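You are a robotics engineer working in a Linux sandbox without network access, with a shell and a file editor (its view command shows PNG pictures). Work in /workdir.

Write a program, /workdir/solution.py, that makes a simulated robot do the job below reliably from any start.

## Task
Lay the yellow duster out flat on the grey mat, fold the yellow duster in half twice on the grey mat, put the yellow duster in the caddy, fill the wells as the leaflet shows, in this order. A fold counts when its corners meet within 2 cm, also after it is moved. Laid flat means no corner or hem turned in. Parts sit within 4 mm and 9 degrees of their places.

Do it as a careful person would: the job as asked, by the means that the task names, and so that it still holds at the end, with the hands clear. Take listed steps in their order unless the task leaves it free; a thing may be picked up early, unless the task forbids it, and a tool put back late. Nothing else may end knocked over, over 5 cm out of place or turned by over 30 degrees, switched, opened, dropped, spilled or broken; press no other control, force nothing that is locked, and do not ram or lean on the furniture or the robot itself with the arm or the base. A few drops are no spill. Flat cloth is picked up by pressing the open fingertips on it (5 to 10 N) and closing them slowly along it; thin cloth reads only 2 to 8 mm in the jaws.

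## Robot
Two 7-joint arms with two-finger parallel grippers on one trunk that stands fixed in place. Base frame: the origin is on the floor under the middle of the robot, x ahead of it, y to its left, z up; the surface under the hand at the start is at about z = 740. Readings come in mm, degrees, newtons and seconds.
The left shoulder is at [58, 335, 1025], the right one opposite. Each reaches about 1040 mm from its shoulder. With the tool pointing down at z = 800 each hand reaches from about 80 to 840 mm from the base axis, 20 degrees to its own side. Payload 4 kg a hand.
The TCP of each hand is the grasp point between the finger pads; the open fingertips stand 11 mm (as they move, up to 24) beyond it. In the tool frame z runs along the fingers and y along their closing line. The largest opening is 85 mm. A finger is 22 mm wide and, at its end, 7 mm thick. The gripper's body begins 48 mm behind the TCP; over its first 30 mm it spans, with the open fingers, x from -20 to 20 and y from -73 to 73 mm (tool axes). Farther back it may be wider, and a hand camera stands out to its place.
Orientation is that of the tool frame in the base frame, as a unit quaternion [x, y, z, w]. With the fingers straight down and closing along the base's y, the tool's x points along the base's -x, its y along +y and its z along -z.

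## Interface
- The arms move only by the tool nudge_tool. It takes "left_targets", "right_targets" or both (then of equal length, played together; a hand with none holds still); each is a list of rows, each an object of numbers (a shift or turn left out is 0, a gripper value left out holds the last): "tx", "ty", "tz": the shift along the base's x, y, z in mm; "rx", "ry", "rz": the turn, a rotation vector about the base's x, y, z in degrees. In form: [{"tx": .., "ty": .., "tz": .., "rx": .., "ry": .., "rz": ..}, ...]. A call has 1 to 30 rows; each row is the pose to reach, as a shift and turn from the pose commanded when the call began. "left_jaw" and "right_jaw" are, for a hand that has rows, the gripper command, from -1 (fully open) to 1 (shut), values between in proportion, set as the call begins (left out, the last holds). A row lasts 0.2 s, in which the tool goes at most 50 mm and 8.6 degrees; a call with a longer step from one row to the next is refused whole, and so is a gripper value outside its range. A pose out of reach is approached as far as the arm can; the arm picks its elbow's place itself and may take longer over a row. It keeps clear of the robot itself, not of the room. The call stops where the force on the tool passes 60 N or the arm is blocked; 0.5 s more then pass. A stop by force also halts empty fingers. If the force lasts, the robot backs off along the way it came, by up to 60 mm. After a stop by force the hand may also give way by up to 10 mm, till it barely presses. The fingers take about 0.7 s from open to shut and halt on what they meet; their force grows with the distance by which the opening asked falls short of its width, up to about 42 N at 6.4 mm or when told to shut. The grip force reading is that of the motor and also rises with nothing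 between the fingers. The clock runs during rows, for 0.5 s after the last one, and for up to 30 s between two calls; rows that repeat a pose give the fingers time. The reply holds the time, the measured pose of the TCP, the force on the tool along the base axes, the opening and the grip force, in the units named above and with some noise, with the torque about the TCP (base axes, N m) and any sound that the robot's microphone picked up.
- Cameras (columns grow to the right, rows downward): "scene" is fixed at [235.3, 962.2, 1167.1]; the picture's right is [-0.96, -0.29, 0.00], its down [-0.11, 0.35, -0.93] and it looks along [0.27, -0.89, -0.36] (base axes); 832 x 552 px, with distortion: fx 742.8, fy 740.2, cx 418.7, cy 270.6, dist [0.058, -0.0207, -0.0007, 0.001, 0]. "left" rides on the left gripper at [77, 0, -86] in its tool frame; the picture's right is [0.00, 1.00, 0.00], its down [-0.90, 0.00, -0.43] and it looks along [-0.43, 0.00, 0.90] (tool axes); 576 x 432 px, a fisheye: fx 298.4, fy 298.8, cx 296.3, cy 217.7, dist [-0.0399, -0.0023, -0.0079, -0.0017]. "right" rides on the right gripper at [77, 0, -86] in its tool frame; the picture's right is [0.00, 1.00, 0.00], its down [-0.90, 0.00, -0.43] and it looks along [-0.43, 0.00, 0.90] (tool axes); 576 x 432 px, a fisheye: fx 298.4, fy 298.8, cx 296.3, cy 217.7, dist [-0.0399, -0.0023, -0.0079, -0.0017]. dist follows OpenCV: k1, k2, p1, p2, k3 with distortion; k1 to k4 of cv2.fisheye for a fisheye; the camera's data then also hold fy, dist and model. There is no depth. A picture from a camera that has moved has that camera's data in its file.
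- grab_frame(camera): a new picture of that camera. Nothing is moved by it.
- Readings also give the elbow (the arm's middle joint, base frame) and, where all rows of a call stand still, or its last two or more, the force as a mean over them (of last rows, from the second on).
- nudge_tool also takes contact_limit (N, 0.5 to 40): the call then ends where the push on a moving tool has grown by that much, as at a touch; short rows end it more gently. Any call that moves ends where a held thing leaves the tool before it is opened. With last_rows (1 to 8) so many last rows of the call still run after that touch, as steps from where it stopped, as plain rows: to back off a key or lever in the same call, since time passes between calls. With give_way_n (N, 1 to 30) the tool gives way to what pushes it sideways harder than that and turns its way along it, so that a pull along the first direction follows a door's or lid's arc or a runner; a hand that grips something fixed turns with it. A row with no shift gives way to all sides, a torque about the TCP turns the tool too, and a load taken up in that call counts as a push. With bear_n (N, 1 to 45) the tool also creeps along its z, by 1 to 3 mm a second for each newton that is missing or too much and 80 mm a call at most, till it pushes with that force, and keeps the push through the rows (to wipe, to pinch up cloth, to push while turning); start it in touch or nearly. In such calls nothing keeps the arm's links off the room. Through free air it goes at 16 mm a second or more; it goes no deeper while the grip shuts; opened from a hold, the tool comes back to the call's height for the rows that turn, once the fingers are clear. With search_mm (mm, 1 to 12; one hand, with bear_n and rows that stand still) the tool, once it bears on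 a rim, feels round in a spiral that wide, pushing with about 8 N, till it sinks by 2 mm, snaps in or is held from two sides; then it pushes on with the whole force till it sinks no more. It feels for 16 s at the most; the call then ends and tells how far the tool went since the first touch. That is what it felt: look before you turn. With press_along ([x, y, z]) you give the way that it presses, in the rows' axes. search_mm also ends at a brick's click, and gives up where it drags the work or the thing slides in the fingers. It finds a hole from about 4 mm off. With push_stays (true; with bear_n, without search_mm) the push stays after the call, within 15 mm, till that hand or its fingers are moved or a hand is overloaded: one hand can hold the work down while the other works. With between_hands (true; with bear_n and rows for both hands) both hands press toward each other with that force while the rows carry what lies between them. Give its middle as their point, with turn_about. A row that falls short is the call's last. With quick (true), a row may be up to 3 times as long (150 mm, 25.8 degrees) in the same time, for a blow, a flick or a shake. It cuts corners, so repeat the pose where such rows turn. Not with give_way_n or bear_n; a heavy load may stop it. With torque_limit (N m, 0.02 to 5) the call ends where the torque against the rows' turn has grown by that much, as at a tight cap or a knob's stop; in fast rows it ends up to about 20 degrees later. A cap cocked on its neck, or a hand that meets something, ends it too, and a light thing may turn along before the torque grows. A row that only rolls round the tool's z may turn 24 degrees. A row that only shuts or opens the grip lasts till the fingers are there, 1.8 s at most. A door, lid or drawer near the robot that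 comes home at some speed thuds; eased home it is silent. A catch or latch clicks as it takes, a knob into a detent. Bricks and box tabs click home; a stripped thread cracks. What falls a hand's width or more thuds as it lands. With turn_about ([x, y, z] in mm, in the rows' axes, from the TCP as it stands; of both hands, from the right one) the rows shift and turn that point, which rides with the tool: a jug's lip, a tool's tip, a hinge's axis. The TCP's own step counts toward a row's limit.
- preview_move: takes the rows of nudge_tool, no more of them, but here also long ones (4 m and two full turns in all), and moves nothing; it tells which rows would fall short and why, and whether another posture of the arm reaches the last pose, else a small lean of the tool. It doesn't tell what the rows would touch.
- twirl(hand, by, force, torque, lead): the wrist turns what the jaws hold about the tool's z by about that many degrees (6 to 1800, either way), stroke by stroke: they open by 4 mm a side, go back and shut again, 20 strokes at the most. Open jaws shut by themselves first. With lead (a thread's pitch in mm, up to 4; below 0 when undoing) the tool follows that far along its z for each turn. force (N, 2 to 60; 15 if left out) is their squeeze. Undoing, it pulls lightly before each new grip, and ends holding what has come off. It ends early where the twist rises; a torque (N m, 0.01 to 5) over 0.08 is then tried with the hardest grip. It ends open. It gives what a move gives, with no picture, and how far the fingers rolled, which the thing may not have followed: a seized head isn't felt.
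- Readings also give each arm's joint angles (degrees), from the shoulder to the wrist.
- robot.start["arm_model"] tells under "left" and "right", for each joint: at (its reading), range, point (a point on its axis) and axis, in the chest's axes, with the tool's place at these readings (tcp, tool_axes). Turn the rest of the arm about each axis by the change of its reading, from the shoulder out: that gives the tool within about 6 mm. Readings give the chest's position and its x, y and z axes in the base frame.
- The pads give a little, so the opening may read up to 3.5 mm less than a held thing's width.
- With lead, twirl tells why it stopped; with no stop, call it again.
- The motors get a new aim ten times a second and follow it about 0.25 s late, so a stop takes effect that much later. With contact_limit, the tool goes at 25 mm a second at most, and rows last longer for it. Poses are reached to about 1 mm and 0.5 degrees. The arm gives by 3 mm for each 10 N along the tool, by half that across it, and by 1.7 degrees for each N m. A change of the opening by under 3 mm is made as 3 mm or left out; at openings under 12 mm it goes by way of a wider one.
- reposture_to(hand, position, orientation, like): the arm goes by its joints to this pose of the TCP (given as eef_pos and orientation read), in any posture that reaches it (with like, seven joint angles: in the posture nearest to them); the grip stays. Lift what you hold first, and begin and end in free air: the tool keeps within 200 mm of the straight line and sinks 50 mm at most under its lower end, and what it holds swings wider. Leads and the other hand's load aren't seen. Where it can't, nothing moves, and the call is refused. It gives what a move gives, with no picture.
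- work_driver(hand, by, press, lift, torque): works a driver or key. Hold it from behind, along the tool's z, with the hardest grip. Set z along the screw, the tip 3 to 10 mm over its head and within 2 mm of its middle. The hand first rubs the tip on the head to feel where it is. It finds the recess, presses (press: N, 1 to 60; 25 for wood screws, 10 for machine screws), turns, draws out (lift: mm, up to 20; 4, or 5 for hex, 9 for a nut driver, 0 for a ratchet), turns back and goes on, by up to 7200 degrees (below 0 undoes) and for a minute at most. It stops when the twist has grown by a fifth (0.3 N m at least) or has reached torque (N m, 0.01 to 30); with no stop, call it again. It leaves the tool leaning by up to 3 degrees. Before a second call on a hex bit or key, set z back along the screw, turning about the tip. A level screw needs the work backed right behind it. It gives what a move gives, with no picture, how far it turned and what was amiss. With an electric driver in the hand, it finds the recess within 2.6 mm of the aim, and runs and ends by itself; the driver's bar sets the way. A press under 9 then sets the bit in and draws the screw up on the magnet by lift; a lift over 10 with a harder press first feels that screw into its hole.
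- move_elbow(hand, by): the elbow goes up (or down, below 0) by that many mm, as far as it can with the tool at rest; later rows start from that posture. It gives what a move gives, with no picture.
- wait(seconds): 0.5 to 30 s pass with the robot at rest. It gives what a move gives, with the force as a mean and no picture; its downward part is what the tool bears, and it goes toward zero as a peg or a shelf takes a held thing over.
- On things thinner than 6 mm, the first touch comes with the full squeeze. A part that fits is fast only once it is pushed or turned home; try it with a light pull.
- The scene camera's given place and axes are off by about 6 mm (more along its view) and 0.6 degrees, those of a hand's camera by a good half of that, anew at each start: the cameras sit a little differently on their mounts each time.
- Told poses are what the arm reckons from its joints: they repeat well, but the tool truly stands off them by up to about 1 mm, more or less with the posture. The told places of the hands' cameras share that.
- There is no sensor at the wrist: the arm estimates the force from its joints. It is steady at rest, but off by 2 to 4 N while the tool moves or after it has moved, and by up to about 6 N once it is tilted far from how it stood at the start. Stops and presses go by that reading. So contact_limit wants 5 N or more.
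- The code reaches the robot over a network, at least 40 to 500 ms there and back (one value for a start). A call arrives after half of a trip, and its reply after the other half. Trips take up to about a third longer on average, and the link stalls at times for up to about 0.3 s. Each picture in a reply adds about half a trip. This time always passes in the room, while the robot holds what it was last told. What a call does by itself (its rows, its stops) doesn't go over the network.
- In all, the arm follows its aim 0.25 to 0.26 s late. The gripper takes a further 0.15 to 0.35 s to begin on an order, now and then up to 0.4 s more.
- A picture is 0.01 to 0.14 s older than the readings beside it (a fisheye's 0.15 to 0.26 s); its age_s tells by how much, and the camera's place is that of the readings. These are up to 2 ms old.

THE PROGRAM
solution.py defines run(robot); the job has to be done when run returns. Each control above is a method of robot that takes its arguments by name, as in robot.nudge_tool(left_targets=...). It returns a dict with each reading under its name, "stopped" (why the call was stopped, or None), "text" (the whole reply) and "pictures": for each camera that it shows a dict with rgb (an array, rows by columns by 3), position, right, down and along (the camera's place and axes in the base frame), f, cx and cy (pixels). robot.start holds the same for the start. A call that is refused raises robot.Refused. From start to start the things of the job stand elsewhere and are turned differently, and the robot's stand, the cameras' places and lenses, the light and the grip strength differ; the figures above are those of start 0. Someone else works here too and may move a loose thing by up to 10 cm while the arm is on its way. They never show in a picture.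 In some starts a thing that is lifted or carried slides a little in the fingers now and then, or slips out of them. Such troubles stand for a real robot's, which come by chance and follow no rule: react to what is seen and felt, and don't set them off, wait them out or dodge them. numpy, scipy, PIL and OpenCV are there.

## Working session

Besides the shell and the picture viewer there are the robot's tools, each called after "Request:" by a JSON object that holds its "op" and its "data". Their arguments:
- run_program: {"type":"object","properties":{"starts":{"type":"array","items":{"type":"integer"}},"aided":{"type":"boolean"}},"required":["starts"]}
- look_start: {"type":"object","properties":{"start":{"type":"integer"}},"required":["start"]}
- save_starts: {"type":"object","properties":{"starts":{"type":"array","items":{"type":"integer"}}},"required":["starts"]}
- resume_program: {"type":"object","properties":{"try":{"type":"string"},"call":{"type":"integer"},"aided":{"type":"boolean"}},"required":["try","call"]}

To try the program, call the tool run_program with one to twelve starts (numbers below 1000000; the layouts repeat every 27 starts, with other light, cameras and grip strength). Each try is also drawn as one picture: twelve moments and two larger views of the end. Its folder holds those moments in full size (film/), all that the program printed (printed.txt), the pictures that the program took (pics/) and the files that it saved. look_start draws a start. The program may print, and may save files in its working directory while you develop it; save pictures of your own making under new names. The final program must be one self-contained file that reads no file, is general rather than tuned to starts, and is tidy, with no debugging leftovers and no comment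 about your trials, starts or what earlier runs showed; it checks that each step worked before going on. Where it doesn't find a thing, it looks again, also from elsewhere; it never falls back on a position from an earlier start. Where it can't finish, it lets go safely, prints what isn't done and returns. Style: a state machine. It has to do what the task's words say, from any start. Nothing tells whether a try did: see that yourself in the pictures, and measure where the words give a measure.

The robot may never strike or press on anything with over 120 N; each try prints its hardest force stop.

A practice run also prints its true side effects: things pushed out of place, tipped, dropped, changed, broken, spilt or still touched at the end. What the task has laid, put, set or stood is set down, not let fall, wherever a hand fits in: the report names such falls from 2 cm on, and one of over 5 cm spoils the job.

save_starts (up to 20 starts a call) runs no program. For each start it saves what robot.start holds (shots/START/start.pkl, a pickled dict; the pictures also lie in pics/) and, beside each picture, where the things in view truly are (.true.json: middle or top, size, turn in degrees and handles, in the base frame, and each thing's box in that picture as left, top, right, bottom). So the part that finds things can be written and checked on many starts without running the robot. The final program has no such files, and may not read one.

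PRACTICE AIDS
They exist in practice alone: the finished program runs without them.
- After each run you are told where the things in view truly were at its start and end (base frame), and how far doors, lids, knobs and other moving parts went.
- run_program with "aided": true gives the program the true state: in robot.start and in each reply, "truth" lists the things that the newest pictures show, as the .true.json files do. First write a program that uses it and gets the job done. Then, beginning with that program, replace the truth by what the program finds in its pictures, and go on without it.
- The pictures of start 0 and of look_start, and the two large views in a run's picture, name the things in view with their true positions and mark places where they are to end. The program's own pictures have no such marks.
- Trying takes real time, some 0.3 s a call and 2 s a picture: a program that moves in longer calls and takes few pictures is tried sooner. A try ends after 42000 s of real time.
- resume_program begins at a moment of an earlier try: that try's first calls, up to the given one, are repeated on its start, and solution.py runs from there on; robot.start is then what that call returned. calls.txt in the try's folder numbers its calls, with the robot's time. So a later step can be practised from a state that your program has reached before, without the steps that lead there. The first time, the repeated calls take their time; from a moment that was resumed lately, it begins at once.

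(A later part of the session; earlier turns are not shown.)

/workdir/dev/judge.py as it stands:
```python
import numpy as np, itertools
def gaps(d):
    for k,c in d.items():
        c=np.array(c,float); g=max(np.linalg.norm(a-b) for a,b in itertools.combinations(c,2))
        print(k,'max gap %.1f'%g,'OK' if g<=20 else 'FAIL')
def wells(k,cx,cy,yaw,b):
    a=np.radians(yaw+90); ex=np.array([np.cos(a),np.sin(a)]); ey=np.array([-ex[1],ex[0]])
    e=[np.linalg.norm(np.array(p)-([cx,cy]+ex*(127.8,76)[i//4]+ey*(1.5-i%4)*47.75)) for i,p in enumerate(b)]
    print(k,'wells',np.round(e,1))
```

Request:
{"op": "run_program", "data": {"starts": [794,795,796,797,798,799,800,801,802,803,804,805]}}

```text
start 794: the program ran to its end; ended at 857 s after 366 calls; force stops 0; side effects: none; picture: runs/136_start794/film.png
truly, at the start (base frame, mm): yellow duster middle [735.0, -456.0, 741.0], its own corners [[940.0, -536.0, 741.0], [815.0, -261.0, 742.0], [538.0, -385.0, 741.0], [680.0, -540.0, 749.0]], 98% lying open; grey mat top [595.0, -100.0, 744.0], turned -86.0 degrees; caddy top [531.0, 220.0, 746.0], turned -90.0 degrees; caddy middle [580.0, 220.0, 755.0], turned -90.0 degrees; silver paint bottle middle [399.0, 395.0, 755.0], turned -94.0 degrees; gold paint bottle middle [690.0, 477.0, 783.0], turned -159.0 degrees; black paint bottle middle [715.0, 368.0, 783.0], turned -123.0 degrees; white glue bottle middle [648.0, 558.0, 757.0], turned -7.0 degrees; red paint dauber middle [423.0, 445.0, 770.0], turned -60.0 degrees; blue paint dauber middle [628.0, 443.0, 776.0], turned 170.0 degrees; green paint dauber middle [520.0, 338.0, 769.0], turned 103.0 degrees; orange paint dauber middle [580.0, 337.0, 770.0], turned 56.0 degrees; grey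 mat middle [595.0, -100.0, 742.0], turned -86.0 degrees; bottle board middle [595.0, 422.0, 743.0], turned -93.0 degrees
truly, at the end (base frame, mm): yellow duster middle [526.0, 227.0, 750.0], its own corners [[593.0, 146.0, 747.0], [595.0, 151.0, 748.0], [594.0, 155.0, 756.0], [593.0, 157.0, 747.0]], 26% lying open; grey mat top [595.0, -100.0, 744.0], turned -86.0 degrees; caddy top [530.0, 220.0, 746.0], turned -90.0 degrees; caddy middle [579.0, 220.0, 755.0], turned -90.0 degrees; silver paint bottle middle [706.0, 292.0, 783.0], turned 43.0 degrees; gold paint bottle middle [707.0, 244.0, 783.0], turned 143.0 degrees; black paint bottle middle [708.0, 197.0, 783.0], turned -33.0 degrees; white glue bottle middle [707.0, 149.0, 792.0], turned -36.0 degrees; red paint dauber middle [656.0, 292.0, 776.0], turned -62.0 degrees; blue paint dauber middle [654.0, 245.0, 776.0], turned 110.0 degrees; green paint dauber middle [655.0, 197.0, 776.0], turned -123.0 degrees; orange paint dauber middle [656.0, 149.0, 776.0], turned -162.0 degrees; bottle board middle [595.0, 422.0, 743.0], turned -93.0 degrees; grey mat middle [595.0, -100.0, 742.0], turned -86.0 degrees; caddy leaflet middle [908.0, 171.0, 873.0], turned -87.0 degrees
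insert: a move was stopped: stopped in row 9 (left hand): the held thing left the tool; the commanded pose is now the measured one
All done.

start 795: the program ran to its end; ended at 746 s after 373 calls; force stops 0; side effects: none; picture: runs/136_start795/film.png
truly, at the start (base frame, mm): yellow duster middle [648.0, -307.0, 741.0], its own corners [[828.0, -436.0, 741.0], [778.0, -138.0, 742.0], [478.0, -182.0, 745.0], [528.0, -480.0, 741.0]], 100% lying open; grey mat top [490.0, -22.0, 744.0], turned -88.0 degrees; caddy top [446.0, 322.0, 746.0], turned -93.0 degrees; caddy middle [495.0, 319.0, 755.0], turned -93.0 degrees; silver paint bottle middle [366.0, 499.0, 783.0], turned -55.0 degrees; gold paint bottle middle [452.0, 579.0, 783.0], turned -13.0 degrees; black paint bottle middle [551.0, 499.0, 783.0], turned -14.0 degrees; white glue bottle middle [679.0, 522.0, 772.0], turned 68.0 degrees; red paint dauber middle [583.0, 583.0, 776.0], turned -178.0 degrees; blue paint dauber middle [338.0, 558.0, 776.0], turned 150.0 degrees; green paint dauber middle [390.0, 635.0, 751.0], turned -176.0 degrees; orange paint dauber middle [429.0, 528.0, 776.0], turned -91.0 degrees; bottle board middle [468.0, 527.0, 743.0], turned -87.0 degrees; grey mat middle [490.0, -22.0, 742.0], turned -88.0 degrees; caddy leaflet middle [807.0, 350.0, 873.0], turned -86.0 degrees
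truly, at the end (base frame, mm): yellow duster middle [444.0, 327.0, 749.0], its own corners [[510.0, 244.0, 747.0], [510.0, 249.0, 749.0], [506.0, 250.0, 755.0], [506.0, 250.0, 747.0]], 26% lying open; grey mat top [490.0, -22.0, 744.0], turned -88.0 degrees; caddy top [446.0, 322.0, 746.0], turned -93.0 degrees; caddy middle [495.0, 319.0, 755.0], turned -93.0 degrees; silver paint bottle middle [625.0, 386.0, 783.0], turned -55.0 degrees; gold paint bottle middle [624.0, 339.0, 783.0], turned 92.0 degrees; black paint bottle middle [622.0, 289.0, 783.0], turned 91.0 degrees; white glue bottle middle [619.0, 241.0, 792.0], turned 105.0 degrees; red paint dauber middle [575.0, 388.0, 776.0], turned -178.0 degrees; blue paint dauber middle [573.0, 340.0, 776.0], turned -179.0 degrees; green paint dauber middle [571.0, 292.0, 776.0], turned 62.0 degrees; orange paint dauber middle [568.0, 245.0, 776.0], turned -61.0 degrees; bottle board middle [468.0, 527.0, 743.0], turned -87.0 degrees; grey mat middle [490.0, -22.0, 742.0], turned -88.0 degrees; caddy leaflet middle [807.0, 350.0, 873.0], turned -86.0 degrees
All done.

start 796: the program ran to its end; ended at 721 s after 347 calls; force stops 0; side effects: none; picture: runs/136_start796/film.png
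truly, at the start (base frame, mm): yellow duster middle [786.0, -355.0, 740.0], its own corners [[957.0, -493.0, 739.0], [923.0, -192.0, 742.0], [622.0, -225.0, 741.0], [667.0, -494.0, 704.0]], 100% lying open; grey mat top [592.0, -7.0, 744.0], turned -94.0 degrees; caddy top [560.0, 335.0, 746.0], turned -90.0 degrees; caddy middle [609.0, 335.0, 755.0], turned -90.0 degrees; silver paint bottle middle [532.0, 494.0, 783.0], turned 15.0 degrees; gold paint bottle middle [663.0, 577.0, 783.0], turned 151.0 degrees; black paint bottle middle [592.0, 584.0, 783.0], turned -35.0 degrees; white glue bottle middle [680.0, 496.0, 792.0], turned -94.0 degrees; red paint dauber middle [523.0, 599.0, 776.0], turned 40.0 degrees; blue paint dauber middle [754.0, 498.0, 751.0], turned 88.0 degrees; green paint dauber middle [609.0, 486.0, 776.0], turned 121.0 degrees; orange paint dauber middle [456.0, 556.0, 776.0], turned -38.0 degrees; grey mat middle [592.0, -7.0, 742.0], turned -94.0 degrees; bottle board middle [577.0, 536.0, 743.0], turned -94.0 degrees
truly, at the end (base frame, mm): yellow duster middle [557.0, 338.0, 750.0], its own corners [[628.0, 259.0, 747.0], [628.0, 262.0, 748.0], [623.0, 265.0, 754.0], [625.0, 268.0, 747.0]], 26% lying open; grey mat top [593.0, -7.0, 744.0], turned -94.0 degrees; caddy top [561.0, 335.0, 746.0], turned -90.0 degrees; caddy middle [610.0, 335.0, 755.0], turned -90.0 degrees; silver paint bottle middle [738.0, 406.0, 783.0], turned 149.0 degrees; gold paint bottle middle [737.0, 358.0, 783.0], turned -134.0 degrees; black paint bottle middle [738.0, 310.0, 783.0], turned -140.0 degrees; white glue bottle middle [737.0, 263.0, 792.0], turned 56.0 degrees; red paint dauber middle [686.0, 406.0, 776.0], turned 40.0 degrees; blue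 paint dauber middle [685.0, 359.0, 776.0], turned 39.0 degrees; green paint dauber middle [685.0, 311.0, 776.0], turned -90.0 degrees; orange paint dauber middle [686.0, 264.0, 776.0], turned 7.0 degrees; bottle board middle [577.0, 536.0, 743.0], turned -94.0 degrees; grey mat middle [593.0, -7.0, 742.0], turned -94.0 degrees; caddy leaflet middle [924.0, 304.0, 873.0], turned -92.0 degrees
All done.

start 797: the program ran to its end; ended at 783 s after 361 calls; force stops 0; side effects: none; picture: runs/136_start797/film.png
truly, at the start (base frame, mm): yellow duster middle [827.0, -425.0, 741.0], its own corners [[1011.0, -545.0, 741.0], [949.0, -252.0, 742.0], [652.0, -308.0, 741.0], [714.0, -597.0, 732.0]], 100% lying open; grey mat top [641.0, -110.0, 744.0], turned -87.0 degrees; caddy top [577.0, 206.0, 746.0], turned -90.0 degrees; caddy middle [626.0, 207.0, 755.0], turned -90.0 degrees; silver paint bottle middle [556.0, 330.0, 773.0], turned 21.0 degrees; gold paint bottle middle [720.0, 382.0, 783.0], turned -38.0 degrees; black paint bottle middle [487.0, 478.0, 783.0], turned 78.0 degrees; white glue bottle middle [847.0, 419.0, 757.0], turned 83.0 degrees; red paint dauber middle [684.0, 515.0, 751.0], turned 179.0 degrees; blue paint dauber middle [531.0, 432.0, 776.0], turned -104.0 degrees; green paint dauber middle [641.0, 515.0, 751.0], turned 1.0 degrees; orange paint dauber middle [612.0, 366.0, 776.0], turned -115.0 degrees; grey mat middle [641.0, -110.0, 742.0], turned -87.0 degrees
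truly, at the end (base frame, mm): yellow duster middle [576.0, 213.0, 749.0], its own corners [[644.0, 132.0, 747.0], [649.0, 140.0, 748.0], [646.0, 142.0, 755.0], [642.0, 139.0, 747.0]], 27% lying open; grey mat top [641.0, -110.0, 744.0], turned -87.0 degrees; caddy top [577.0, 206.0, 746.0], turned -90.0 degrees; caddy middle [626.0, 207.0, 755.0], turned -90.0 degrees; silver paint bottle middle [755.0, 279.0, 783.0], turned 152.0 degrees; gold paint bottle middle [753.0, 231.0, 783.0], turned 52.0 degrees; black paint bottle middle [753.0, 183.0, 783.0], turned -56.0 degrees; white glue bottle middle [755.0, 136.0, 792.0], turned 54.0 degrees; red paint dauber middle [702.0, 279.0, 776.0], turned -174.0 degrees; blue paint dauber middle [702.0, 232.0, 776.0], turned -74.0 degrees; green paint dauber middle [703.0, 184.0, 776.0], turned -171.0 degrees; orange paint dauber middle [703.0, 134.0, 776.0], turned 110.0 degrees; bottle board middle [630.0, 420.0, 743.0], turned -90.0 degrees; grey mat middle [641.0, -110.0, 742.0], turned -87.0 degrees
All done.

start 798: the program ran to its end; ended at 717 s after 355 calls; force stops 0; side effects: none; picture: runs/136_start798/film.png
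truly, at the start (base frame, mm): yellow duster middle [539.0, -368.0, 741.0], its own corners [[748.0, -438.0, 741.0], [611.0, -168.0, 745.0], [339.0, -302.0, 741.0], [476.0, -543.0, 709.0]], 100% lying open; grey mat top [432.0, -71.0, 744.0], turned -90.0 degrees; caddy top [392.0, 263.0, 746.0], turned -91.0 degrees; caddy middle [441.0, 262.0, 755.0], turned -91.0 degrees; silver paint bottle middle [408.0, 580.0, 755.0], turned -2.0 degrees; gold paint bottle middle [551.0, 576.0, 755.0], turned -5.0 degrees; black paint bottle middle [471.0, 590.0, 755.0], turned 178.0 degrees; white glue bottle middle [524.0, 471.0, 792.0], turned -59.0 degrees; red paint dauber middle [610.0, 406.0, 751.0], turned 89.0 degrees; blue paint dauber middle [447.0, 476.0, 776.0], turned -123.0 degrees; green paint dauber middle [341.0, 441.0, 776.0], turned 83.0 degrees; orange paint dauber middle [302.0, 582.0, 751.0], turned -178.0 degrees; bottle board middle [430.0, 470.0, 743.0], turned -90.0 degrees; grey mat middle [432.0, -71.0, 742.0], turned -90.0 degrees; caddy leaflet middle [761.0, 240.0, 873.0], turned -87.0 degrees
truly, at the end (base frame, mm): yellow duster middle [392.0, 263.0, 749.0], its own corners [[460.0, 180.0, 747.0], [459.0, 185.0, 749.0], [460.0, 192.0, 755.0], [456.0, 190.0, 747.0]], 27% lying open; grey mat top [432.0, -71.0, 744.0], turned -90.0 degrees; caddy top [392.0, 263.0, 746.0], turned -91.0 degrees; caddy middle [441.0, 262.0, 755.0], turned -91.0 degrees; silver paint bottle middle [571.0, 330.0, 783.0], turned 156.0 degrees; gold paint bottle middle [570.0, 283.0, 783.0], turned -27.0 degrees; black paint bottle middle [570.0, 236.0, 783.0], turned -138.0 degrees; white glue bottle middle [566.0, 187.0, 792.0], turned 46.0 degrees; red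 paint dauber middle [519.0, 331.0, 776.0], turned -63.0 degrees; blue paint dauber middle [518.0, 284.0, 776.0], turned -94.0 degrees; green paint dauber middle [518.0, 236.0, 776.0], turned 84.0 degrees; orange paint dauber middle [515.0, 189.0, 776.0], turned 147.0 degrees; bottle board middle [430.0, 470.0, 743.0], turned -90.0 degrees; grey mat middle [432.0, -71.0, 742.0], turned -90.0 degrees; caddy leaflet middle [761.0, 240.0, 873.0], turned -87.0 degrees
All done.

start 799: the program ran to its end; ended at 1023 s after 470 calls; force stops 0; side effects: none; picture: runs/136_start799/film.png
truly, at the start (base frame, mm): yellow duster middle [748.0, -341.0, 741.0], its own corners [[927.0, -468.0, 741.0], [874.0, -170.0, 742.0], [576.0, -224.0, 741.0], [636.0, -499.0, 765.0]], 100% lying open; grey mat top [533.0, -19.0, 744.0], turned -92.0 degrees; caddy top [503.0, 311.0, 746.0], turned -91.0 degrees; caddy middle [552.0, 310.0, 755.0], turned -91.0 degrees; silver paint bottle middle [565.0, 488.0, 783.0], turned -90.0 degrees; gold paint bottle middle [420.0, 543.0, 783.0], turned -97.0 degrees; black paint bottle middle [724.0, 488.0, 755.0], turned -90.0 degrees; white glue bottle middle [438.0, 489.0, 792.0], turned -126.0 degrees; red paint dauber middle [587.0, 552.0, 776.0], turned -175.0 degrees; blue paint dauber middle [709.0, 578.0, 751.0], turned 90.0 degrees; green paint dauber middle [372.0, 499.0, 770.0], turned 180.0 degrees; orange paint dauber middle [508.0, 615.0, 751.0], turned 179.0 degrees; bottle board middle [530.0, 520.0, 743.0], turned -90.0 degrees; grey mat middle [533.0, -19.0, 742.0], turned -92.0 degrees
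truly, at the end (base frame, mm): yellow duster middle [503.0, 317.0, 749.0], its own corners [[569.0, 235.0, 747.0], [571.0, 243.0, 749.0], [571.0, 245.0, 756.0], [564.0, 244.0, 747.0]], 26% lying open; grey mat top [533.0, -19.0, 744.0], turned -92.0 degrees; caddy top [503.0, 311.0, 746.0], turned -91.0 degrees; caddy middle [552.0, 310.0, 755.0], turned -91.0 degrees; silver paint bottle middle [683.0, 379.0, 783.0], turned 7.0 degrees; gold paint bottle middle [680.0, 331.0, 783.0], turned -82.0 degrees; black paint bottle middle [681.0, 283.0, 783.0], turned 75.0 degrees; white glue bottle middle [680.0, 236.0, 792.0], turned -57.0 degrees; red paint dauber middle [631.0, 380.0, 776.0], turned -174.0 degrees; blue paint dauber middle [628.0, 333.0, 776.0], turned 93.0 degrees; green paint dauber middle [628.0, 286.0, 776.0], turned 150.0 degrees; orange paint dauber middle [627.0, 237.0, 776.0], turned -129.0 degrees; bottle board middle [530.0, 520.0, 743.0], turned -90.0 degrees; grey mat middle [533.0, -19.0, 742.0], turned -92.0 degrees; caddy leaflet middle [873.0, 272.0, 873.0], turned -79.0 degrees
fetch: a move was stopped: stopped in row 6 (left hand): the held thing left the tool; the commanded pose is now the measured one
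insert: a move was stopped: stopped in row 9 (left hand): the held thing left the tool; the commanded pose is now the measured one
fetch: a move was stopped: stopped in row 8 (left hand): the held thing left the tool; the commanded pose is now the measured one
All done.

start 800: the program ran to its end; ended at 729 s after 335 calls; force stops 0; side effects: none; picture: runs/136_start800/film.png
truly, at the start (base frame, mm): yellow duster middle [662.0, -500.0, 741.0], its own corners [[869.0, -579.0, 741.0], [741.0, -304.0, 742.0], [465.0, -428.0, 741.0], [604.0, -600.0, 746.0]], 100% lying open; grey mat top [495.0, -170.0, 744.0], turned -88.0 degrees; caddy top [431.0, 170.0, 746.0], turned -90.0 degrees; caddy middle [480.0, 170.0, 755.0], turned -90.0 degrees; silver paint bottle middle [516.0, 360.0, 783.0], turned -82.0 degrees; gold paint bottle middle [576.0, 432.0, 783.0], turned -82.0 degrees; black paint bottle middle [488.0, 415.0, 783.0], turned 65.0 degrees; white glue bottle middle [672.0, 373.0, 757.0], turned -59.0 degrees; red paint dauber middle [415.0, 364.0, 776.0], turned -47.0 degrees; blue paint dauber middle [368.0, 405.0, 776.0], turned -82.0 degrees; green paint dauber middle [338.0, 359.0, 776.0], turned -118.0 degrees; orange paint dauber middle [382.0, 318.0, 776.0], turned -78.0 degrees; grey mat middle [495.0, -170.0, 742.0], turned -88.0 degrees; bottle board middle [477.0, 387.0, 743.0], turned -82.0 degrees; caddy leaflet middle [803.0, 181.0, 873.0], turned -88.0 degrees
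truly, at the end (base frame, mm): yellow duster middle [428.0, 173.0, 749.0], its own corners [[497.0, 92.0, 747.0], [500.0, 100.0, 748.0], [495.0, 100.0, 756.0], [494.0, 103.0, 747.0]], 26% lying open; grey mat top [496.0, -170.0, 744.0], turned -88.0 degrees; caddy top [431.0, 170.0, 746.0], turned -90.0 degrees; caddy middle [480.0, 170.0, 755.0], turned -90.0 degrees; silver paint bottle middle [608.0, 242.0, 783.0], turned -172.0 degrees; gold paint bottle middle [607.0, 194.0, 783.0], turned 22.0 degrees; black paint bottle middle [608.0, 146.0, 783.0], turned 170.0 degrees; white glue bottle middle [609.0, 99.0, 792.0], turned 14.0 degrees; red paint dauber middle [556.0, 242.0, 776.0], turned -47.0 degrees; blue paint dauber middle [557.0, 194.0, 776.0], turned -82.0 degrees; green paint dauber middle [556.0, 147.0, 776.0], turned -118.0 degrees; orange paint dauber middle [557.0, 99.0, 776.0], turned -79.0 degrees; bottle board middle [476.0, 387.0, 743.0], turned -82.0 degrees; grey mat middle [496.0, -170.0, 742.0], turned -88.0 degrees; caddy leaflet middle [803.0, 181.0, 873.0], turned -88.0 degrees
All done.

start 801: the program ran to its end; ended at 819 s after 416 calls; force stops 0; side effects: none; picture: runs/136_start801/film.png
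truly, at the start (base frame, mm): yellow duster middle [759.0, -410.0, 741.0], its own corners [[964.0, -493.0, 741.0], [844.0, -215.0, 742.0], [564.0, -330.0, 741.0], [687.0, -599.0, 760.0]], 100% lying open; grey mat top [533.0, -101.0, 744.0], turned -90.0 degrees; caddy top [504.0, 211.0, 746.0], turned -87.0 degrees; caddy middle [553.0, 214.0, 755.0], turned -87.0 degrees; silver paint bottle middle [551.0, 393.0, 783.0], turned -1.0 degrees; gold paint bottle middle [638.0, 469.0, 783.0], turned 8.0 degrees; black paint bottle middle [491.0, 468.0, 783.0], turned 94.0 degrees; white glue bottle middle [620.0, 376.0, 792.0], turned -90.0 degrees; red paint dauber middle [536.0, 447.0, 776.0], turned -110.0 degrees; blue paint dauber middle [431.0, 436.0, 776.0], turned -72.0 degrees; green paint dauber middle [697.0, 368.0, 751.0], turned 93.0 degrees; orange paint dauber middle [379.0, 495.0, 770.0], turned -16.0 degrees; grey mat middle [533.0, -101.0, 742.0], turned -90.0 degrees; bottle board middle [515.0, 409.0, 743.0], turned -90.0 degrees
truly, at the end (base frame, mm): yellow duster middle [499.0, 214.0, 752.0], its own corners [[561.0, 136.0, 748.0], [546.0, 123.0, 748.0], [586.0, 161.0, 749.0], [559.0, 145.0, 747.0]], 29% lying open; grey mat top [533.0, -101.0, 744.0], turned -90.0 degrees; caddy top [504.0, 211.0, 746.0], turned -87.0 degrees; caddy middle [553.0, 214.0, 755.0], turned -87.0 degrees; silver paint bottle middle [677.0, 294.0, 783.0], turned -46.0 degrees; gold paint bottle middle [679.0, 246.0, 783.0], turned 56.0 degrees; black paint bottle middle [682.0, 199.0, 783.0], turned -173.0 degrees; white glue bottle middle [685.0, 151.0, 792.0], turned -2.0 degrees; red paint dauber middle [625.0, 290.0, 776.0], turned -110.0 degrees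; blue paint dauber middle [628.0, 242.0, 776.0], turned -102.0 degrees; green paint dauber middle [629.0, 195.0, 776.0], turned 60.0 degrees; orange paint dauber middle [633.0, 147.0, 776.0], turned 33.0 degrees; bottle board middle [515.0, 409.0, 743.0], turned -90.0 degrees; grey mat middle [533.0, -101.0, 742.0], turned -90.0 degrees; caddy leaflet middle [853.0, 270.0, 873.0], turned -92.0 degrees
fetch: a move was stopped: stopped in row 6 (left hand): the held thing left the tool; the commanded pose is now the measured one
All done.

start 802: the program ran to its end; ended at 933 s after 395 calls; force stops 0; side effects: none; picture: runs/136_start802/film.png
truly, at the start (base frame, mm): yellow duster middle [697.0, -361.0, 740.0], its own corners [[893.0, -460.0, 741.0], [796.0, -174.0, 742.0], [508.0, -271.0, 741.0], [620.0, -461.0, 753.0]], 99% lying open; grey mat top [545.0, -10.0, 744.0], turned -91.0 degrees; caddy top [478.0, 308.0, 746.0], turned -91.0 degrees; caddy middle [527.0, 307.0, 755.0], turned -91.0 degrees; silver paint bottle middle [575.0, 460.0, 783.0], turned -141.0 degrees; gold paint bottle middle [688.0, 628.0, 755.0], turned -18.0 degrees; black paint bottle middle [490.0, 525.0, 783.0], turned 73.0 degrees; white glue bottle middle [737.0, 480.0, 757.0], turned 94.0 degrees; red paint dauber middle [538.0, 434.0, 751.0], turned 64.0 degrees; blue paint dauber middle [425.0, 527.0, 776.0], turned -22.0 degrees; green paint dauber middle [632.0, 546.0, 776.0], turned -180.0 degrees; orange paint dauber middle [345.0, 501.0, 751.0], turned -89.0 degrees; bottle board middle [530.0, 520.0, 743.0], turned -90.0 degrees; grey mat middle [545.0, -10.0, 742.0], turned -91.0 degrees; caddy leaflet middle [865.0, 366.0, 873.0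], turned -96.0 degrees
truly, at the end (base frame, mm): yellow duster middle [478.0, 316.0, 749.0], its own corners [[545.0, 235.0, 748.0], [547.0, 239.0, 748.0], [545.0, 241.0, 755.0], [539.0, 241.0, 747.0]], 26% lying open; grey mat top [545.0, -10.0, 744.0], turned -91.0 degrees; caddy top [478.0, 308.0, 746.0], turned -91.0 degrees; caddy middle [527.0, 307.0, 755.0], turned -91.0 degrees; silver paint bottle middle [658.0, 376.0, 783.0], turned -141.0 degrees; gold paint bottle middle [656.0, 329.0, 783.0], turned -75.0 degrees; black paint bottle middle [654.0, 281.0, 783.0], turned 179.0 degrees; white glue bottle middle [654.0, 234.0, 792.0], turned 123.0 degrees; red paint dauber middle [605.0, 377.0, 776.0], turned 71.0 degrees; blue paint dauber middle [605.0, 329.0, 776.0], turned 8.0 degrees; green paint dauber middle [603.0, 281.0, 776.0], turned 151.0 degrees; orange paint dauber middle [602.0, 234.0, 776.0], turned 122.0 degrees; bottle board middle [530.0, 520.0, 743.0], turned -90.0 degrees; grey mat middle [545.0, -10.0, 742.0], turned -91.0 degrees; caddy leaflet middle [865.0, 366.0, 873.0], turned -96.0 degrees
All done.

start 803: the program ran to its end; ended at 691 s after 329 calls; force stops 0; side effects: none; picture: runs/136_start803/film.png
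truly, at the start (base frame, mm): yellow duster middle [712.0, -327.0, 741.0], its own corners [[922.0, -394.0, 741.0], [782.0, -126.0, 742.0], [511.0, -264.0, 741.0], [663.0, -499.0, 749.0]], 100% lying open; grey mat top [543.0, 10.0, 744.0], turned -92.0 degrees; caddy top [481.0, 320.0, 746.0], turned -90.0 degrees; caddy middle [530.0, 320.0, 755.0], turned -90.0 degrees; silver paint bottle middle [534.0, 457.0, 783.0], turned 175.0 degrees; gold paint bottle middle [418.0, 488.0, 783.0], turned 33.0 degrees; black paint bottle middle [659.0, 534.0, 783.0], turned -180.0 degrees; white glue bottle middle [492.0, 560.0, 792.0], turned 50.0 degrees; red paint dauber middle [406.0, 539.0, 776.0], turned 17.0 degrees; blue paint dauber middle [545.0, 505.0, 776.0], turned -4.0 degrees; green paint dauber middle [491.0, 435.0, 772.0], turned 12.0 degrees; orange paint dauber middle [651.0, 580.0, 776.0], turned 179.0 degrees; grey mat middle [543.0, 10.0, 742.0], turned -92.0 degrees; bottle board middle [523.0, 515.0, 743.0], turned -90.0 degrees
truly, at the end (base frame, mm): yellow duster middle [478.0, 327.0, 750.0], its own corners [[546.0, 247.0, 749.0], [550.0, 254.0, 749.0], [550.0, 256.0, 756.0], [542.0, 254.0, 747.0]], 26% lying open; grey mat top [543.0, 9.0, 744.0], turned -91.0 degrees; caddy top [481.0, 320.0, 746.0], turned -90.0 degrees; caddy middle [530.0, 320.0, 755.0], turned -90.0 degrees; silver paint bottle middle [658.0, 392.0, 783.0], turned 131.0 degrees; gold paint bottle middle [658.0, 345.0, 783.0], turned 33.0 degrees; black paint bottle middle [658.0, 297.0, 783.0], turned 166.0 degrees; white glue bottle middle [659.0, 249.0, 792.0], turned 141.0 degrees; red paint dauber middle [606.0, 391.0, 776.0], turned 17.0 degrees; blue paint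 dauber middle [607.0, 345.0, 776.0], turned 26.0 degrees; green paint dauber middle [607.0, 297.0, 776.0], turned 151.0 degrees; orange paint dauber middle [607.0, 248.0, 776.0], turned -136.0 degrees; bottle board middle [523.0, 515.0, 743.0], turned -90.0 degrees; grey mat middle [543.0, 9.0, 742.0], turned -91.0 degrees; caddy leaflet middle [873.0, 274.0, 873.0], turned -96.0 degrees
All done.

start 804: the program ran to its end; ended at 742 s after 343 calls; force stops 0; side effects: none; picture: runs/136_start804/film.png
truly, at the start (base frame, mm): yellow duster middle [807.0, -434.0, 741.0], its own corners [[990.0, -552.0, 741.0], [924.0, -257.0, 742.0], [630.0, -328.0, 741.0], [709.0, -598.0, 719.0]], 100% lying open; grey mat top [588.0, -125.0, 744.0], turned -89.0 degrees; caddy top [518.0, 210.0, 746.0], turned -88.0 degrees; caddy middle [567.0, 212.0, 755.0], turned -88.0 degrees; silver paint bottle middle [618.0, 361.0, 783.0], turned -133.0 degrees; gold paint bottle middle [736.0, 431.0, 777.0], turned 92.0 degrees; black paint bottle middle [607.0, 417.0, 783.0], turned -161.0 degrees; white glue bottle middle [710.0, 378.0, 792.0], turned -159.0 degrees; red paint dauber middle [569.0, 523.0, 751.0], turned 3.0 degrees; blue paint dauber middle [563.0, 462.0, 776.0], turned -2.0 degrees; green paint dauber middle [445.0, 383.0, 776.0], turned 34.0 degrees; orange paint dauber middle [489.0, 330.0, 768.0], turned -102.0 degrees; grey mat middle [588.0, -125.0, 742.0], turned -89.0 degrees; bottle board middle [568.0, 420.0, 743.0], turned -90.0 degrees
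truly, at the end (base frame, mm): yellow duster middle [515.0, 216.0, 749.0], its own corners [[586.0, 136.0, 747.0], [586.0, 143.0, 748.0], [585.0, 145.0, 756.0], [582.0, 146.0, 747.0]], 27% lying open; grey mat top [588.0, -125.0, 744.0], turned -89.0 degrees; caddy top [518.0, 210.0, 746.0], turned -88.0 degrees; caddy middle [567.0, 212.0, 755.0], turned -88.0 degrees; silver paint bottle middle [693.0, 287.0, 783.0], turned 122.0 degrees; gold paint bottle middle [695.0, 240.0, 783.0], turned -44.0 degrees; black paint bottle middle [696.0, 191.0, 783.0], turned -71.0 degrees; white glue bottle middle [697.0, 142.0, 792.0], turned -79.0 degrees; red paint dauber middle [642.0, 286.0, 776.0], turned -139.0 degrees; blue paint dauber middle [643.0, 238.0, 776.0], turned -32.0 degrees; green paint dauber middle [645.0, 190.0, 776.0], turned 4.0 degrees; orange paint dauber middle [646.0, 141.0, 776.0], turned 39.0 degrees; bottle board middle [568.0, 420.0, 743.0], turned -90.0 degrees; grey mat middle [588.0, -125.0, 742.0], turned -89.0 degrees; caddy leaflet middle [917.0, 253.0, 873.0], turned -97.0 degrees
All done.

start 805: the program ran to its end; ended at 734 s after 360 calls; force stops 0; side effects: none; picture: runs/136_start805/film.png
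truly, at the start (base frame, mm): yellow duster middle [771.0, -455.0, 740.0], its own corners [[966.0, -560.0, 741.0], [877.0, -271.0, 742.0], [585.0, -356.0, 741.0], [685.0, -599.0, 763.0]], 100% lying open; grey mat top [595.0, -124.0, 744.0], turned -86.0 degrees; caddy top [528.0, 214.0, 746.0], turned -88.0 degrees; caddy middle [577.0, 216.0, 755.0], turned -88.0 degrees; silver paint bottle middle [631.0, 457.0, 783.0], turned 150.0 degrees; gold paint bottle middle [711.0, 435.0, 783.0], turned -167.0 degrees; black paint bottle middle [493.0, 527.0, 755.0], turned 178.0 degrees; white glue bottle middle [606.0, 376.0, 792.0], turned 28.0 degrees; red paint dauber middle [495.0, 362.0, 776.0], turned 30.0 degrees; blue paint dauber middle [698.0, 525.0, 751.0], turned 178.0 degrees; green paint dauber middle [453.0, 441.0, 776.0], turned 150.0 degrees; orange paint dauber middle [720.0, 377.0, 776.0], turned -115.0 degrees; grey mat middle [595.0, -124.0, 742.0], turned -86.0 degrees; bottle board middle [587.0, 419.0, 743.0], turned -88.0 degrees
truly, at the end (base frame, mm): yellow duster middle [525.0, 217.0, 749.0], its own corners [[595.0, 138.0, 747.0], [597.0, 145.0, 748.0], [594.0, 146.0, 756.0], [592.0, 147.0, 747.0]], 26% lying open; grey mat top [595.0, -124.0, 744.0], turned -86.0 degrees; caddy top [528.0, 214.0, 746.0], turned -88.0 degrees; caddy middle [577.0, 216.0, 755.0], turned -88.0 degrees; silver paint bottle middle [702.0, 292.0, 783.0], turned 134.0 degrees; gold paint bottle middle [704.0, 245.0, 783.0], turned -122.0 degrees; black paint bottle middle [706.0, 195.0, 783.0], turned 140.0 degrees; white glue bottle middle [706.0, 148.0, 792.0], turned 118.0 degrees; red paint dauber middle [651.0, 291.0, 776.0], turned 30.0 degrees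; blue paint dauber middle [651.0, 241.0, 776.0], turned 147.0 degrees; green paint dauber middle [655.0, 194.0, 776.0], turned 120.0 degrees; orange paint dauber middle [655.0, 148.0, 776.0], turned -70.0 degrees; bottle board middle [587.0, 419.0, 743.0], turned -88.0 degrees; grey mat middle [595.0, -124.0, 742.0], turned -86.0 degrees
All done.
```

```bash
cd /workdir; cp solution.py dev/solution_136.py; mkdir -p dev/src_136; cp src/*.py dev/src_136/; python - <<'E'
exec(open('dev/judge.py').read())
gaps({794:[[593,146,747],[595,151,748],[594,155,756],[593,157,747]],
795:[[510,244,747],[510,249,749],[506,250,755],[506,250,747]],
796:[[628,259,747],[628,262,748],[623,265,754],[625,268,747]],
797:[[644,132,747],[649,140,748],[646,142,755],[642,139,747]],
798:[[460,180,747],[459,185,749],[460,192,755],[456,190,747]],
799:[[569,235,747],[571,243,749],[571,245,756],[564,244,747]],
800:[[497,92,747],[500,100,748],[495,100,756],[494,103,747]],
801:[[561,136,748],[546,123,748],[586,161,749],[559,145,747]],
802:[[545,235,748],[547,239,748],[545,241,755],[539,241,747]],
803:[[546,247,749],[550,254,749],[550,256,756],[542,254,747]],
804:[[586,136,747],[586,143,748],[585,145,756],[582,146,747]],
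805:[[595,138,747],[597,145,748],[594,146,756],[592,147,747]]})
wells(794,579,220,-90,[(706,292),(707,244),(708,197),(707,149),(656,292),(654,245),(655,197),(656,149)])
wells(795,495,319,-93,[(625,386),(624,339),(622,289),(619,241),(575,388),(573,340),(571,292),(568,245)])
wells(796,610,335,-90,[(738,406),(737,358),(738,310),(737,263),(686,406),(685,359),(685,311),(686,264)])
wells(797,626,207,-90,[(755,279),(753,231),(753,183),(755,136),(702,279),(702,232),(703,184),(703,134)])
wells(798,441,262,-91,[(571,330),(570,283),(570,236),(566,187),(519,331),(518,284),(518,236),(515,189)])
wells(799,552,310,-91,[(683,379),(680,331),(681,283),(680,236),(631,380),(628,333),(628,286),(627,237)])
wells(800,480,170,-90,[(608,242),(607,194),(608,146),(609,99),(556,242),(557,194),(556,147),(557,99)])
wells(801,553,214,-87,[(677,294),(679,246),(682,199),(685,151),(625,290),(628,242),(629,195),(633,147)])
wells(802,527,307,-91,[(658,376),(656,329),(654,281),(654,234),(605,377),(605,329),(603,281),(602,234)])
wells(803,530,320,-90,[(658,392),(658,345),(658,297),(659,249),(606,391),(607,345),(607,297),(607,248)])
wells(804,567,212,-88,[(693,287),(695,240),(696,191),(697,142),(642,286),(643,238),(645,190),(646,141)])
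wells(805,577,216,-88,[(702,292),(704,245),(706,195),(706,148),(651,291),(651,241),(655,194),(655,148)])
E
ls runs/136_start801/ runs/136_start801/pics | head -90 | tr '\n' ' '; head -c 1500 runs/136_start801/calls.txt
```

```text
794 max gap 12.8 OK
795 max gap 10.8 OK
796 max gap 10.5 OK
797 max gap 13.0 OK
798 max gap 14.4 OK
799 max gap 13.6 OK
800 max gap 12.2 OK
801 max gap 55.2 FAIL
802 max gap 10.0 OK
803 max gap 12.2 OK
804 max gap 12.8 OK
805 max gap 12.1 OK
794 wells [0.9 0.2 1.5 0.7 1.1 1.5 0.9 1.2]
795 wells [2.6 2.8 0.8 0.2 1.5 1.4 1.6 1.7]
796 wells [0.7 1.2 1.1 0.9 0.6 1.  1.  0.6]
797 wells [1.3 0.8 0.8 1.4 0.4 1.1 1.3 1.7]
798 wells [1.7 1.  1.6 1.9 1.5 0.8 1.6 0.7]
799 wells [2.  0.7 1.9 1.5 1.8 0.6 1.3 0.3]
800 wells [0.4 0.8 0.2 1.4 0.4 1.  0.9 1.2]
801 wells [1.8 1.5 2.2 1.9 0.5 0.4 1.4 0.7]
802 wells [2.  0.9 0.4 1.  0.8 1.7 0.9 0.3]
803 wells [0.4 1.1 0.9 1.4 0.6 1.5 1.3 1.1]
804 wells [1.3 1.2 1.7 2.9 1.6 1.  1.4 2.1]
805 wells [0.2 0.7 1.7 1.5 0.9 1.9 1.4 1. ]
runs/136_start801/: calls.txt film film.png pics printed.txt solution.py  runs/136_start801/pics: 000_left.json 000_left.png 000_right.json 000_right.png 000_scene.json 000_scene.png 005_right.json 005_right.png 008_right.json 008_right.png 012_left.json 012_left.png 015_left.json 015_left.png 019_right.json 019_right.png 024_left.json 024_left.png 038_right.json 038_right.png 059_left.json 059_left.png 061_left.json 061_left.png 064_left.json 064_left.png 074_left.json 074_left.png 076_left.json 076_left.png 079_left.json 079_left.png 089_left.json 089_left.png 106_left.json 106_left.png 107_right.json 107_right.png 121_left.json 121_left.png 123_left.json 123_left.png 125_left.json 125_left.png 128_left.json 128_left.png 129_right.json 129_right.png 138_left.json 138_left.png 140_left.json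 140_left.png 142_left.json 142_left.png 145_left.json 145_left.png 146_right.json 146_right.png 155_left.json 155_left.png 157_left.json 157_left.png 159_left.json 159_left.png 161_left.json 161_left.png 163_right.json 163_right.png 184_left.json 184_left.png 198_left.json 198_left.png 214_left.json 214_left.png 225_left.json 225_left.png 235_left.json 235_left.png 238_left.json 238_left.png 240_left.json 1 6.4 s reposture_to
2 16.9 s reposture_to
3 17.4 s grab_frame
4 22.4 s nudge_tool
5 22.8 s grab_frame
6 25.8 s nudge_tool
7 29.4 s nudge_tool
8 29.8 s grab_frame
9 35.2 s nudge_tool
10 35.7 s grab_frame
11 39.3 s nudge_tool
12 42.2 s nudge_tool
13 42.7 s grab_frame
14 44.0 s nudge_tool
15 47.6 s nudge_tool
16 51.9 s nudge_tool
17 52.3 s grab_frame
18 53.7 s nudge_tool
19 54.8 s nudge_tool
20 56.0 s nudge_tool
21 61.7 s nudge_tool
22 62.5 s nudge_tool
23 63.2 s nudge_tool
24 64.1 s nudge_tool
25 65.4 s nudge_tool
26 66.5 s nudge_tool
27 68.4 s nudge_tool
28 68.8 s grab_frame
29 70.2 s nudge_tool
30 71.3 s nudge_tool
31 77.1 s nudge_tool
32 77.8 s nudge_tool
33 78.6 s nudge_tool
34 79.3 s nudge_tool
35 80.1 s nudge_tool
36 81.3 s nudge_tool
37 82.5 s nudge_tool
38 86.5 s nudge_tool
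39 91.3 s nudge_tool
40 92.7 s nudge_tool
41 94.0 s nudge_tool
42 95.0 s nudge_tool
43 98.7 s nudge_tool
44 101.3 s nudge_tool
45 101.7 s grab_frame
46 103.0 s nudge_tool
47 103.4 s grab_frame
48 105.1 s nudge_tool
49 105.6 s grab_frame
50 108.9 s nudge_tool
51 110.0 s nudge_tool
52 111.2 s nudge_tool
53 113.7 s nudge_tool
54 114.8 s nudge_tool
55 117.4 s nudge_tool
56 119.9 s nudge_tool
57 120.3 s grab_frame
58 121.8 s nudge_tool
59 122.2 s grab_frame
60 123.9 s nudge_tool
61 124.3 s grab_frame
62 128.4 s nudge_tool
63 130.1 s nudge_tool
64 131.3 s nudge_tool
65 132.8 s nudge_tool
66 133.9 s nudge_tool
67 137.7 s nudge_tool
68 140.1 s nudge_tool
69 140.6 s grab_frame
70 143.8 s nudge_tool
71 144.9 
```

View /workdir/runs/136_start801/film.png

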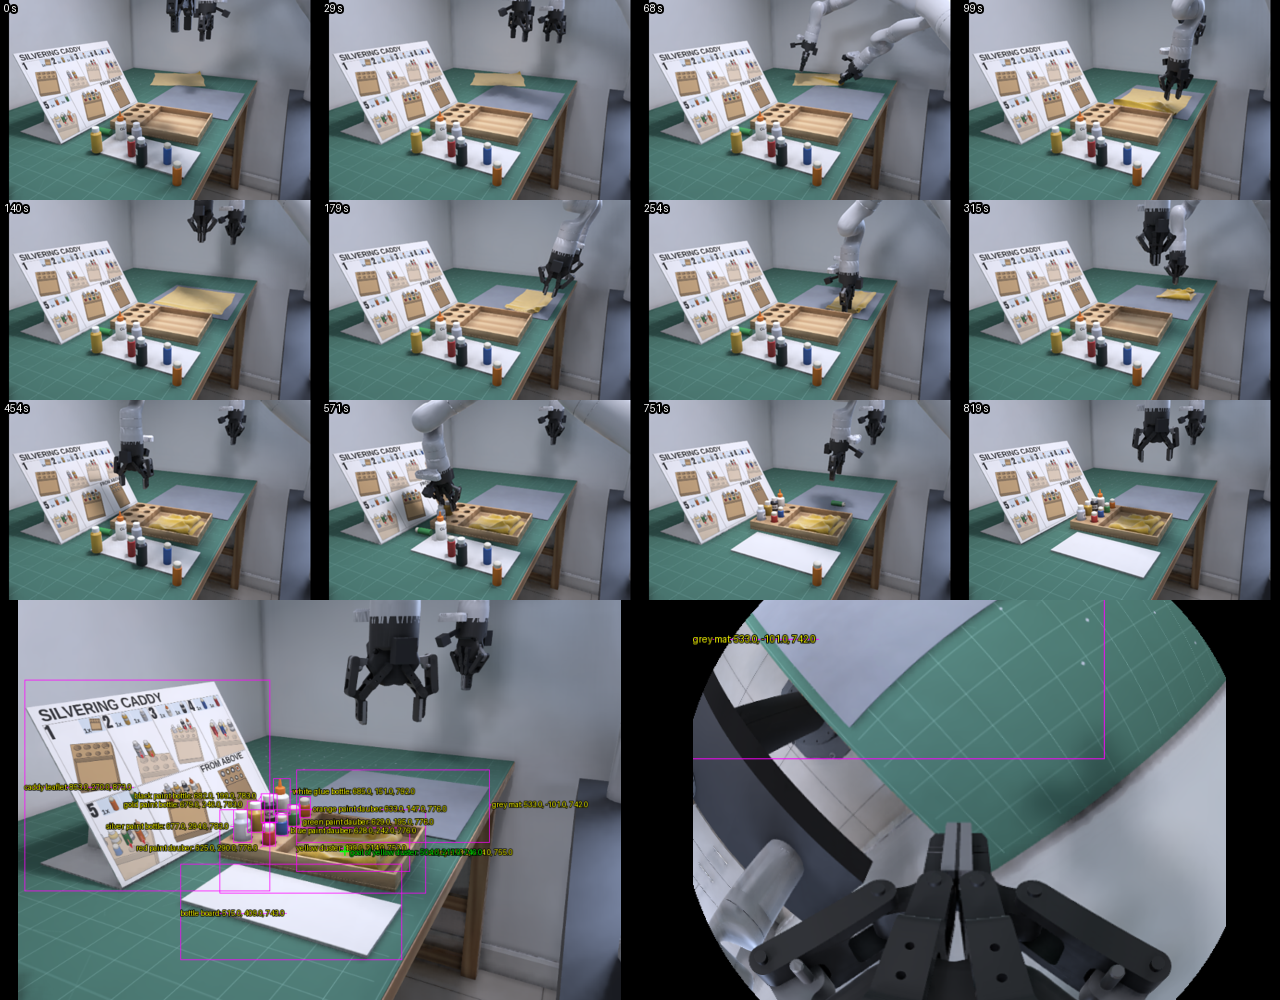

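```bash
cd /workdir; cat dev/sheet.py; ls runs/136_start801/pics/*.png | sed 's/.*\///' | tr '\n' ' '; sed -n 108,215p runs/136_start801/calls.txt | awk '{printf "%s:%s%s ", $1,$2,($4=="grab_frame"?"G":"")}'
```

```text
import sys,cv2,numpy as np,glob,os
def sheet(d,lo,hi,out='v/a.png',cols=3,scale=0.75):
    fs=[f for f in sorted(glob.glob(d+'/pics/*.png')) if lo<=int(os.path.basename(f)[:3])<=hi]
    ims=[]
    for f in fs:
        im=cv2.resize(cv2.imread(f),(int(576*scale),int(432*scale)),interpolation=cv2.INTER_AREA); cv2.putText(im,os.path.basename(f)[:-4],(4,16),0,0.55,(255,255,255),2); ims.append(im)
    while len(ims)%cols: ims.append(ims[0]*0)
    cv2.imwrite(out,np.vstack([np.hstack(ims[i:i+cols]) for i in range(0,len(ims),cols)]))
if __name__=='__main__': sheet(sys.argv[1],int(sys.argv[2]),int(sys.argv[3]),*(sys.argv[4:5]))
000_left.png 000_right.png 000_scene.png 005_right.png 008_right.png 012_left.png 015_left.png 019_right.png 024_left.png 038_right.png 059_left.png 061_left.png 064_left.png 074_left.png 076_left.png 079_left.png 089_left.png 106_left.png 107_right.png 121_left.png 123_left.png 125_left.png 128_left.png 129_right.png 138_left.png 140_left.png 142_left.png 145_left.png 146_right.png 155_left.png 157_left.png 159_left.png 161_left.png 163_right.png 184_left.png 198_left.png 214_left.png 225_left.png 235_left.png 238_left.png 240_left.png 243_left.png 262_left.png 272_left.png 274_left.png 276_left.png 278_left.png 280_left.png 282_left.png 284_left.png 287_left.png 289_left.png 291_left.png 304_left.png 306_left.png 308_left.png 317_left.png 319_left.png 321_left.png 323_left.png 325_left.png 327_left.png 330_left.png 332_left.png 334_left.png 347_left.png 349_left.png 351_left.png 364_left.png 366_left.png 368_left.png 381_left.png 383_left.png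 385_left.png 398_left.png 400_left.png 402_left.png 415_left.png 417_left.png 419_left.png 432_left.png 434_left.png 447_left.png 449_left.png 451_left.png 464_left.png 108:201.9 109:202.8 110:205.1 111:207.3 112:207.7G 113:209.2 114:209.6G 115:211.4 116:211.9G 117:216.8 118:217.2G 119:217.8G 120:221.9 121:223.1 122:224.2 123:225.2 124:226.1 125:228.4 126:230.6 127:231.0G 128:232.6 129:233.0G 130:234.7 131:235.3G 132:240.2 133:240.6G 134:241.1G 135:243.9 136:248.1 137:249.0 138:250.2 139:251.1 140:252.7 141:253.8 142:254.8 143:256.1 144:257.5 145:258.8 146:260.2 147:261.7 148:267.7 149:268.4 150:269.2 151:270.4 152:271.6 153:272.0G 154:273.0 155:275.5 156:282.1 157:283.6 158:285.1 159:287.4 160:290.9 161:294.1 162:296.8 163:298.4 164:302.1 165:302.6G 166:305.2 167:307.3 168:308.7 169:309.8 170:311.0 171:311.9 172:315.3 173:316.6 174:317.8 175:318.9 176:320.3 177:321.2 178:324.8 179:327.5 180:327.9G 181:330.6 182:333.9 183:335.4 184:336.6 185:337.7 186:339.1 187:340.2 188:343.7 189:346.4 190:346.9G 191:349.5 192:352.9 193:354.2 194:355.4 195:356.3 196:357.3 197:360.8 198:363.4 199:363.8G 200:365.1 201:366.2 202:366.7G 203:370.9 204:371.3G 205:375.0 206:375.5G 207:378.1 208:379.7 209:381.2 210:382.4 211:383.8 212:384.8 213:386.4 214:388.0 215:389.2 
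```

```bash
cd /workdir; python dev/sheet.py runs/136_start801 150 243; echo
```

```text
(no output)
```

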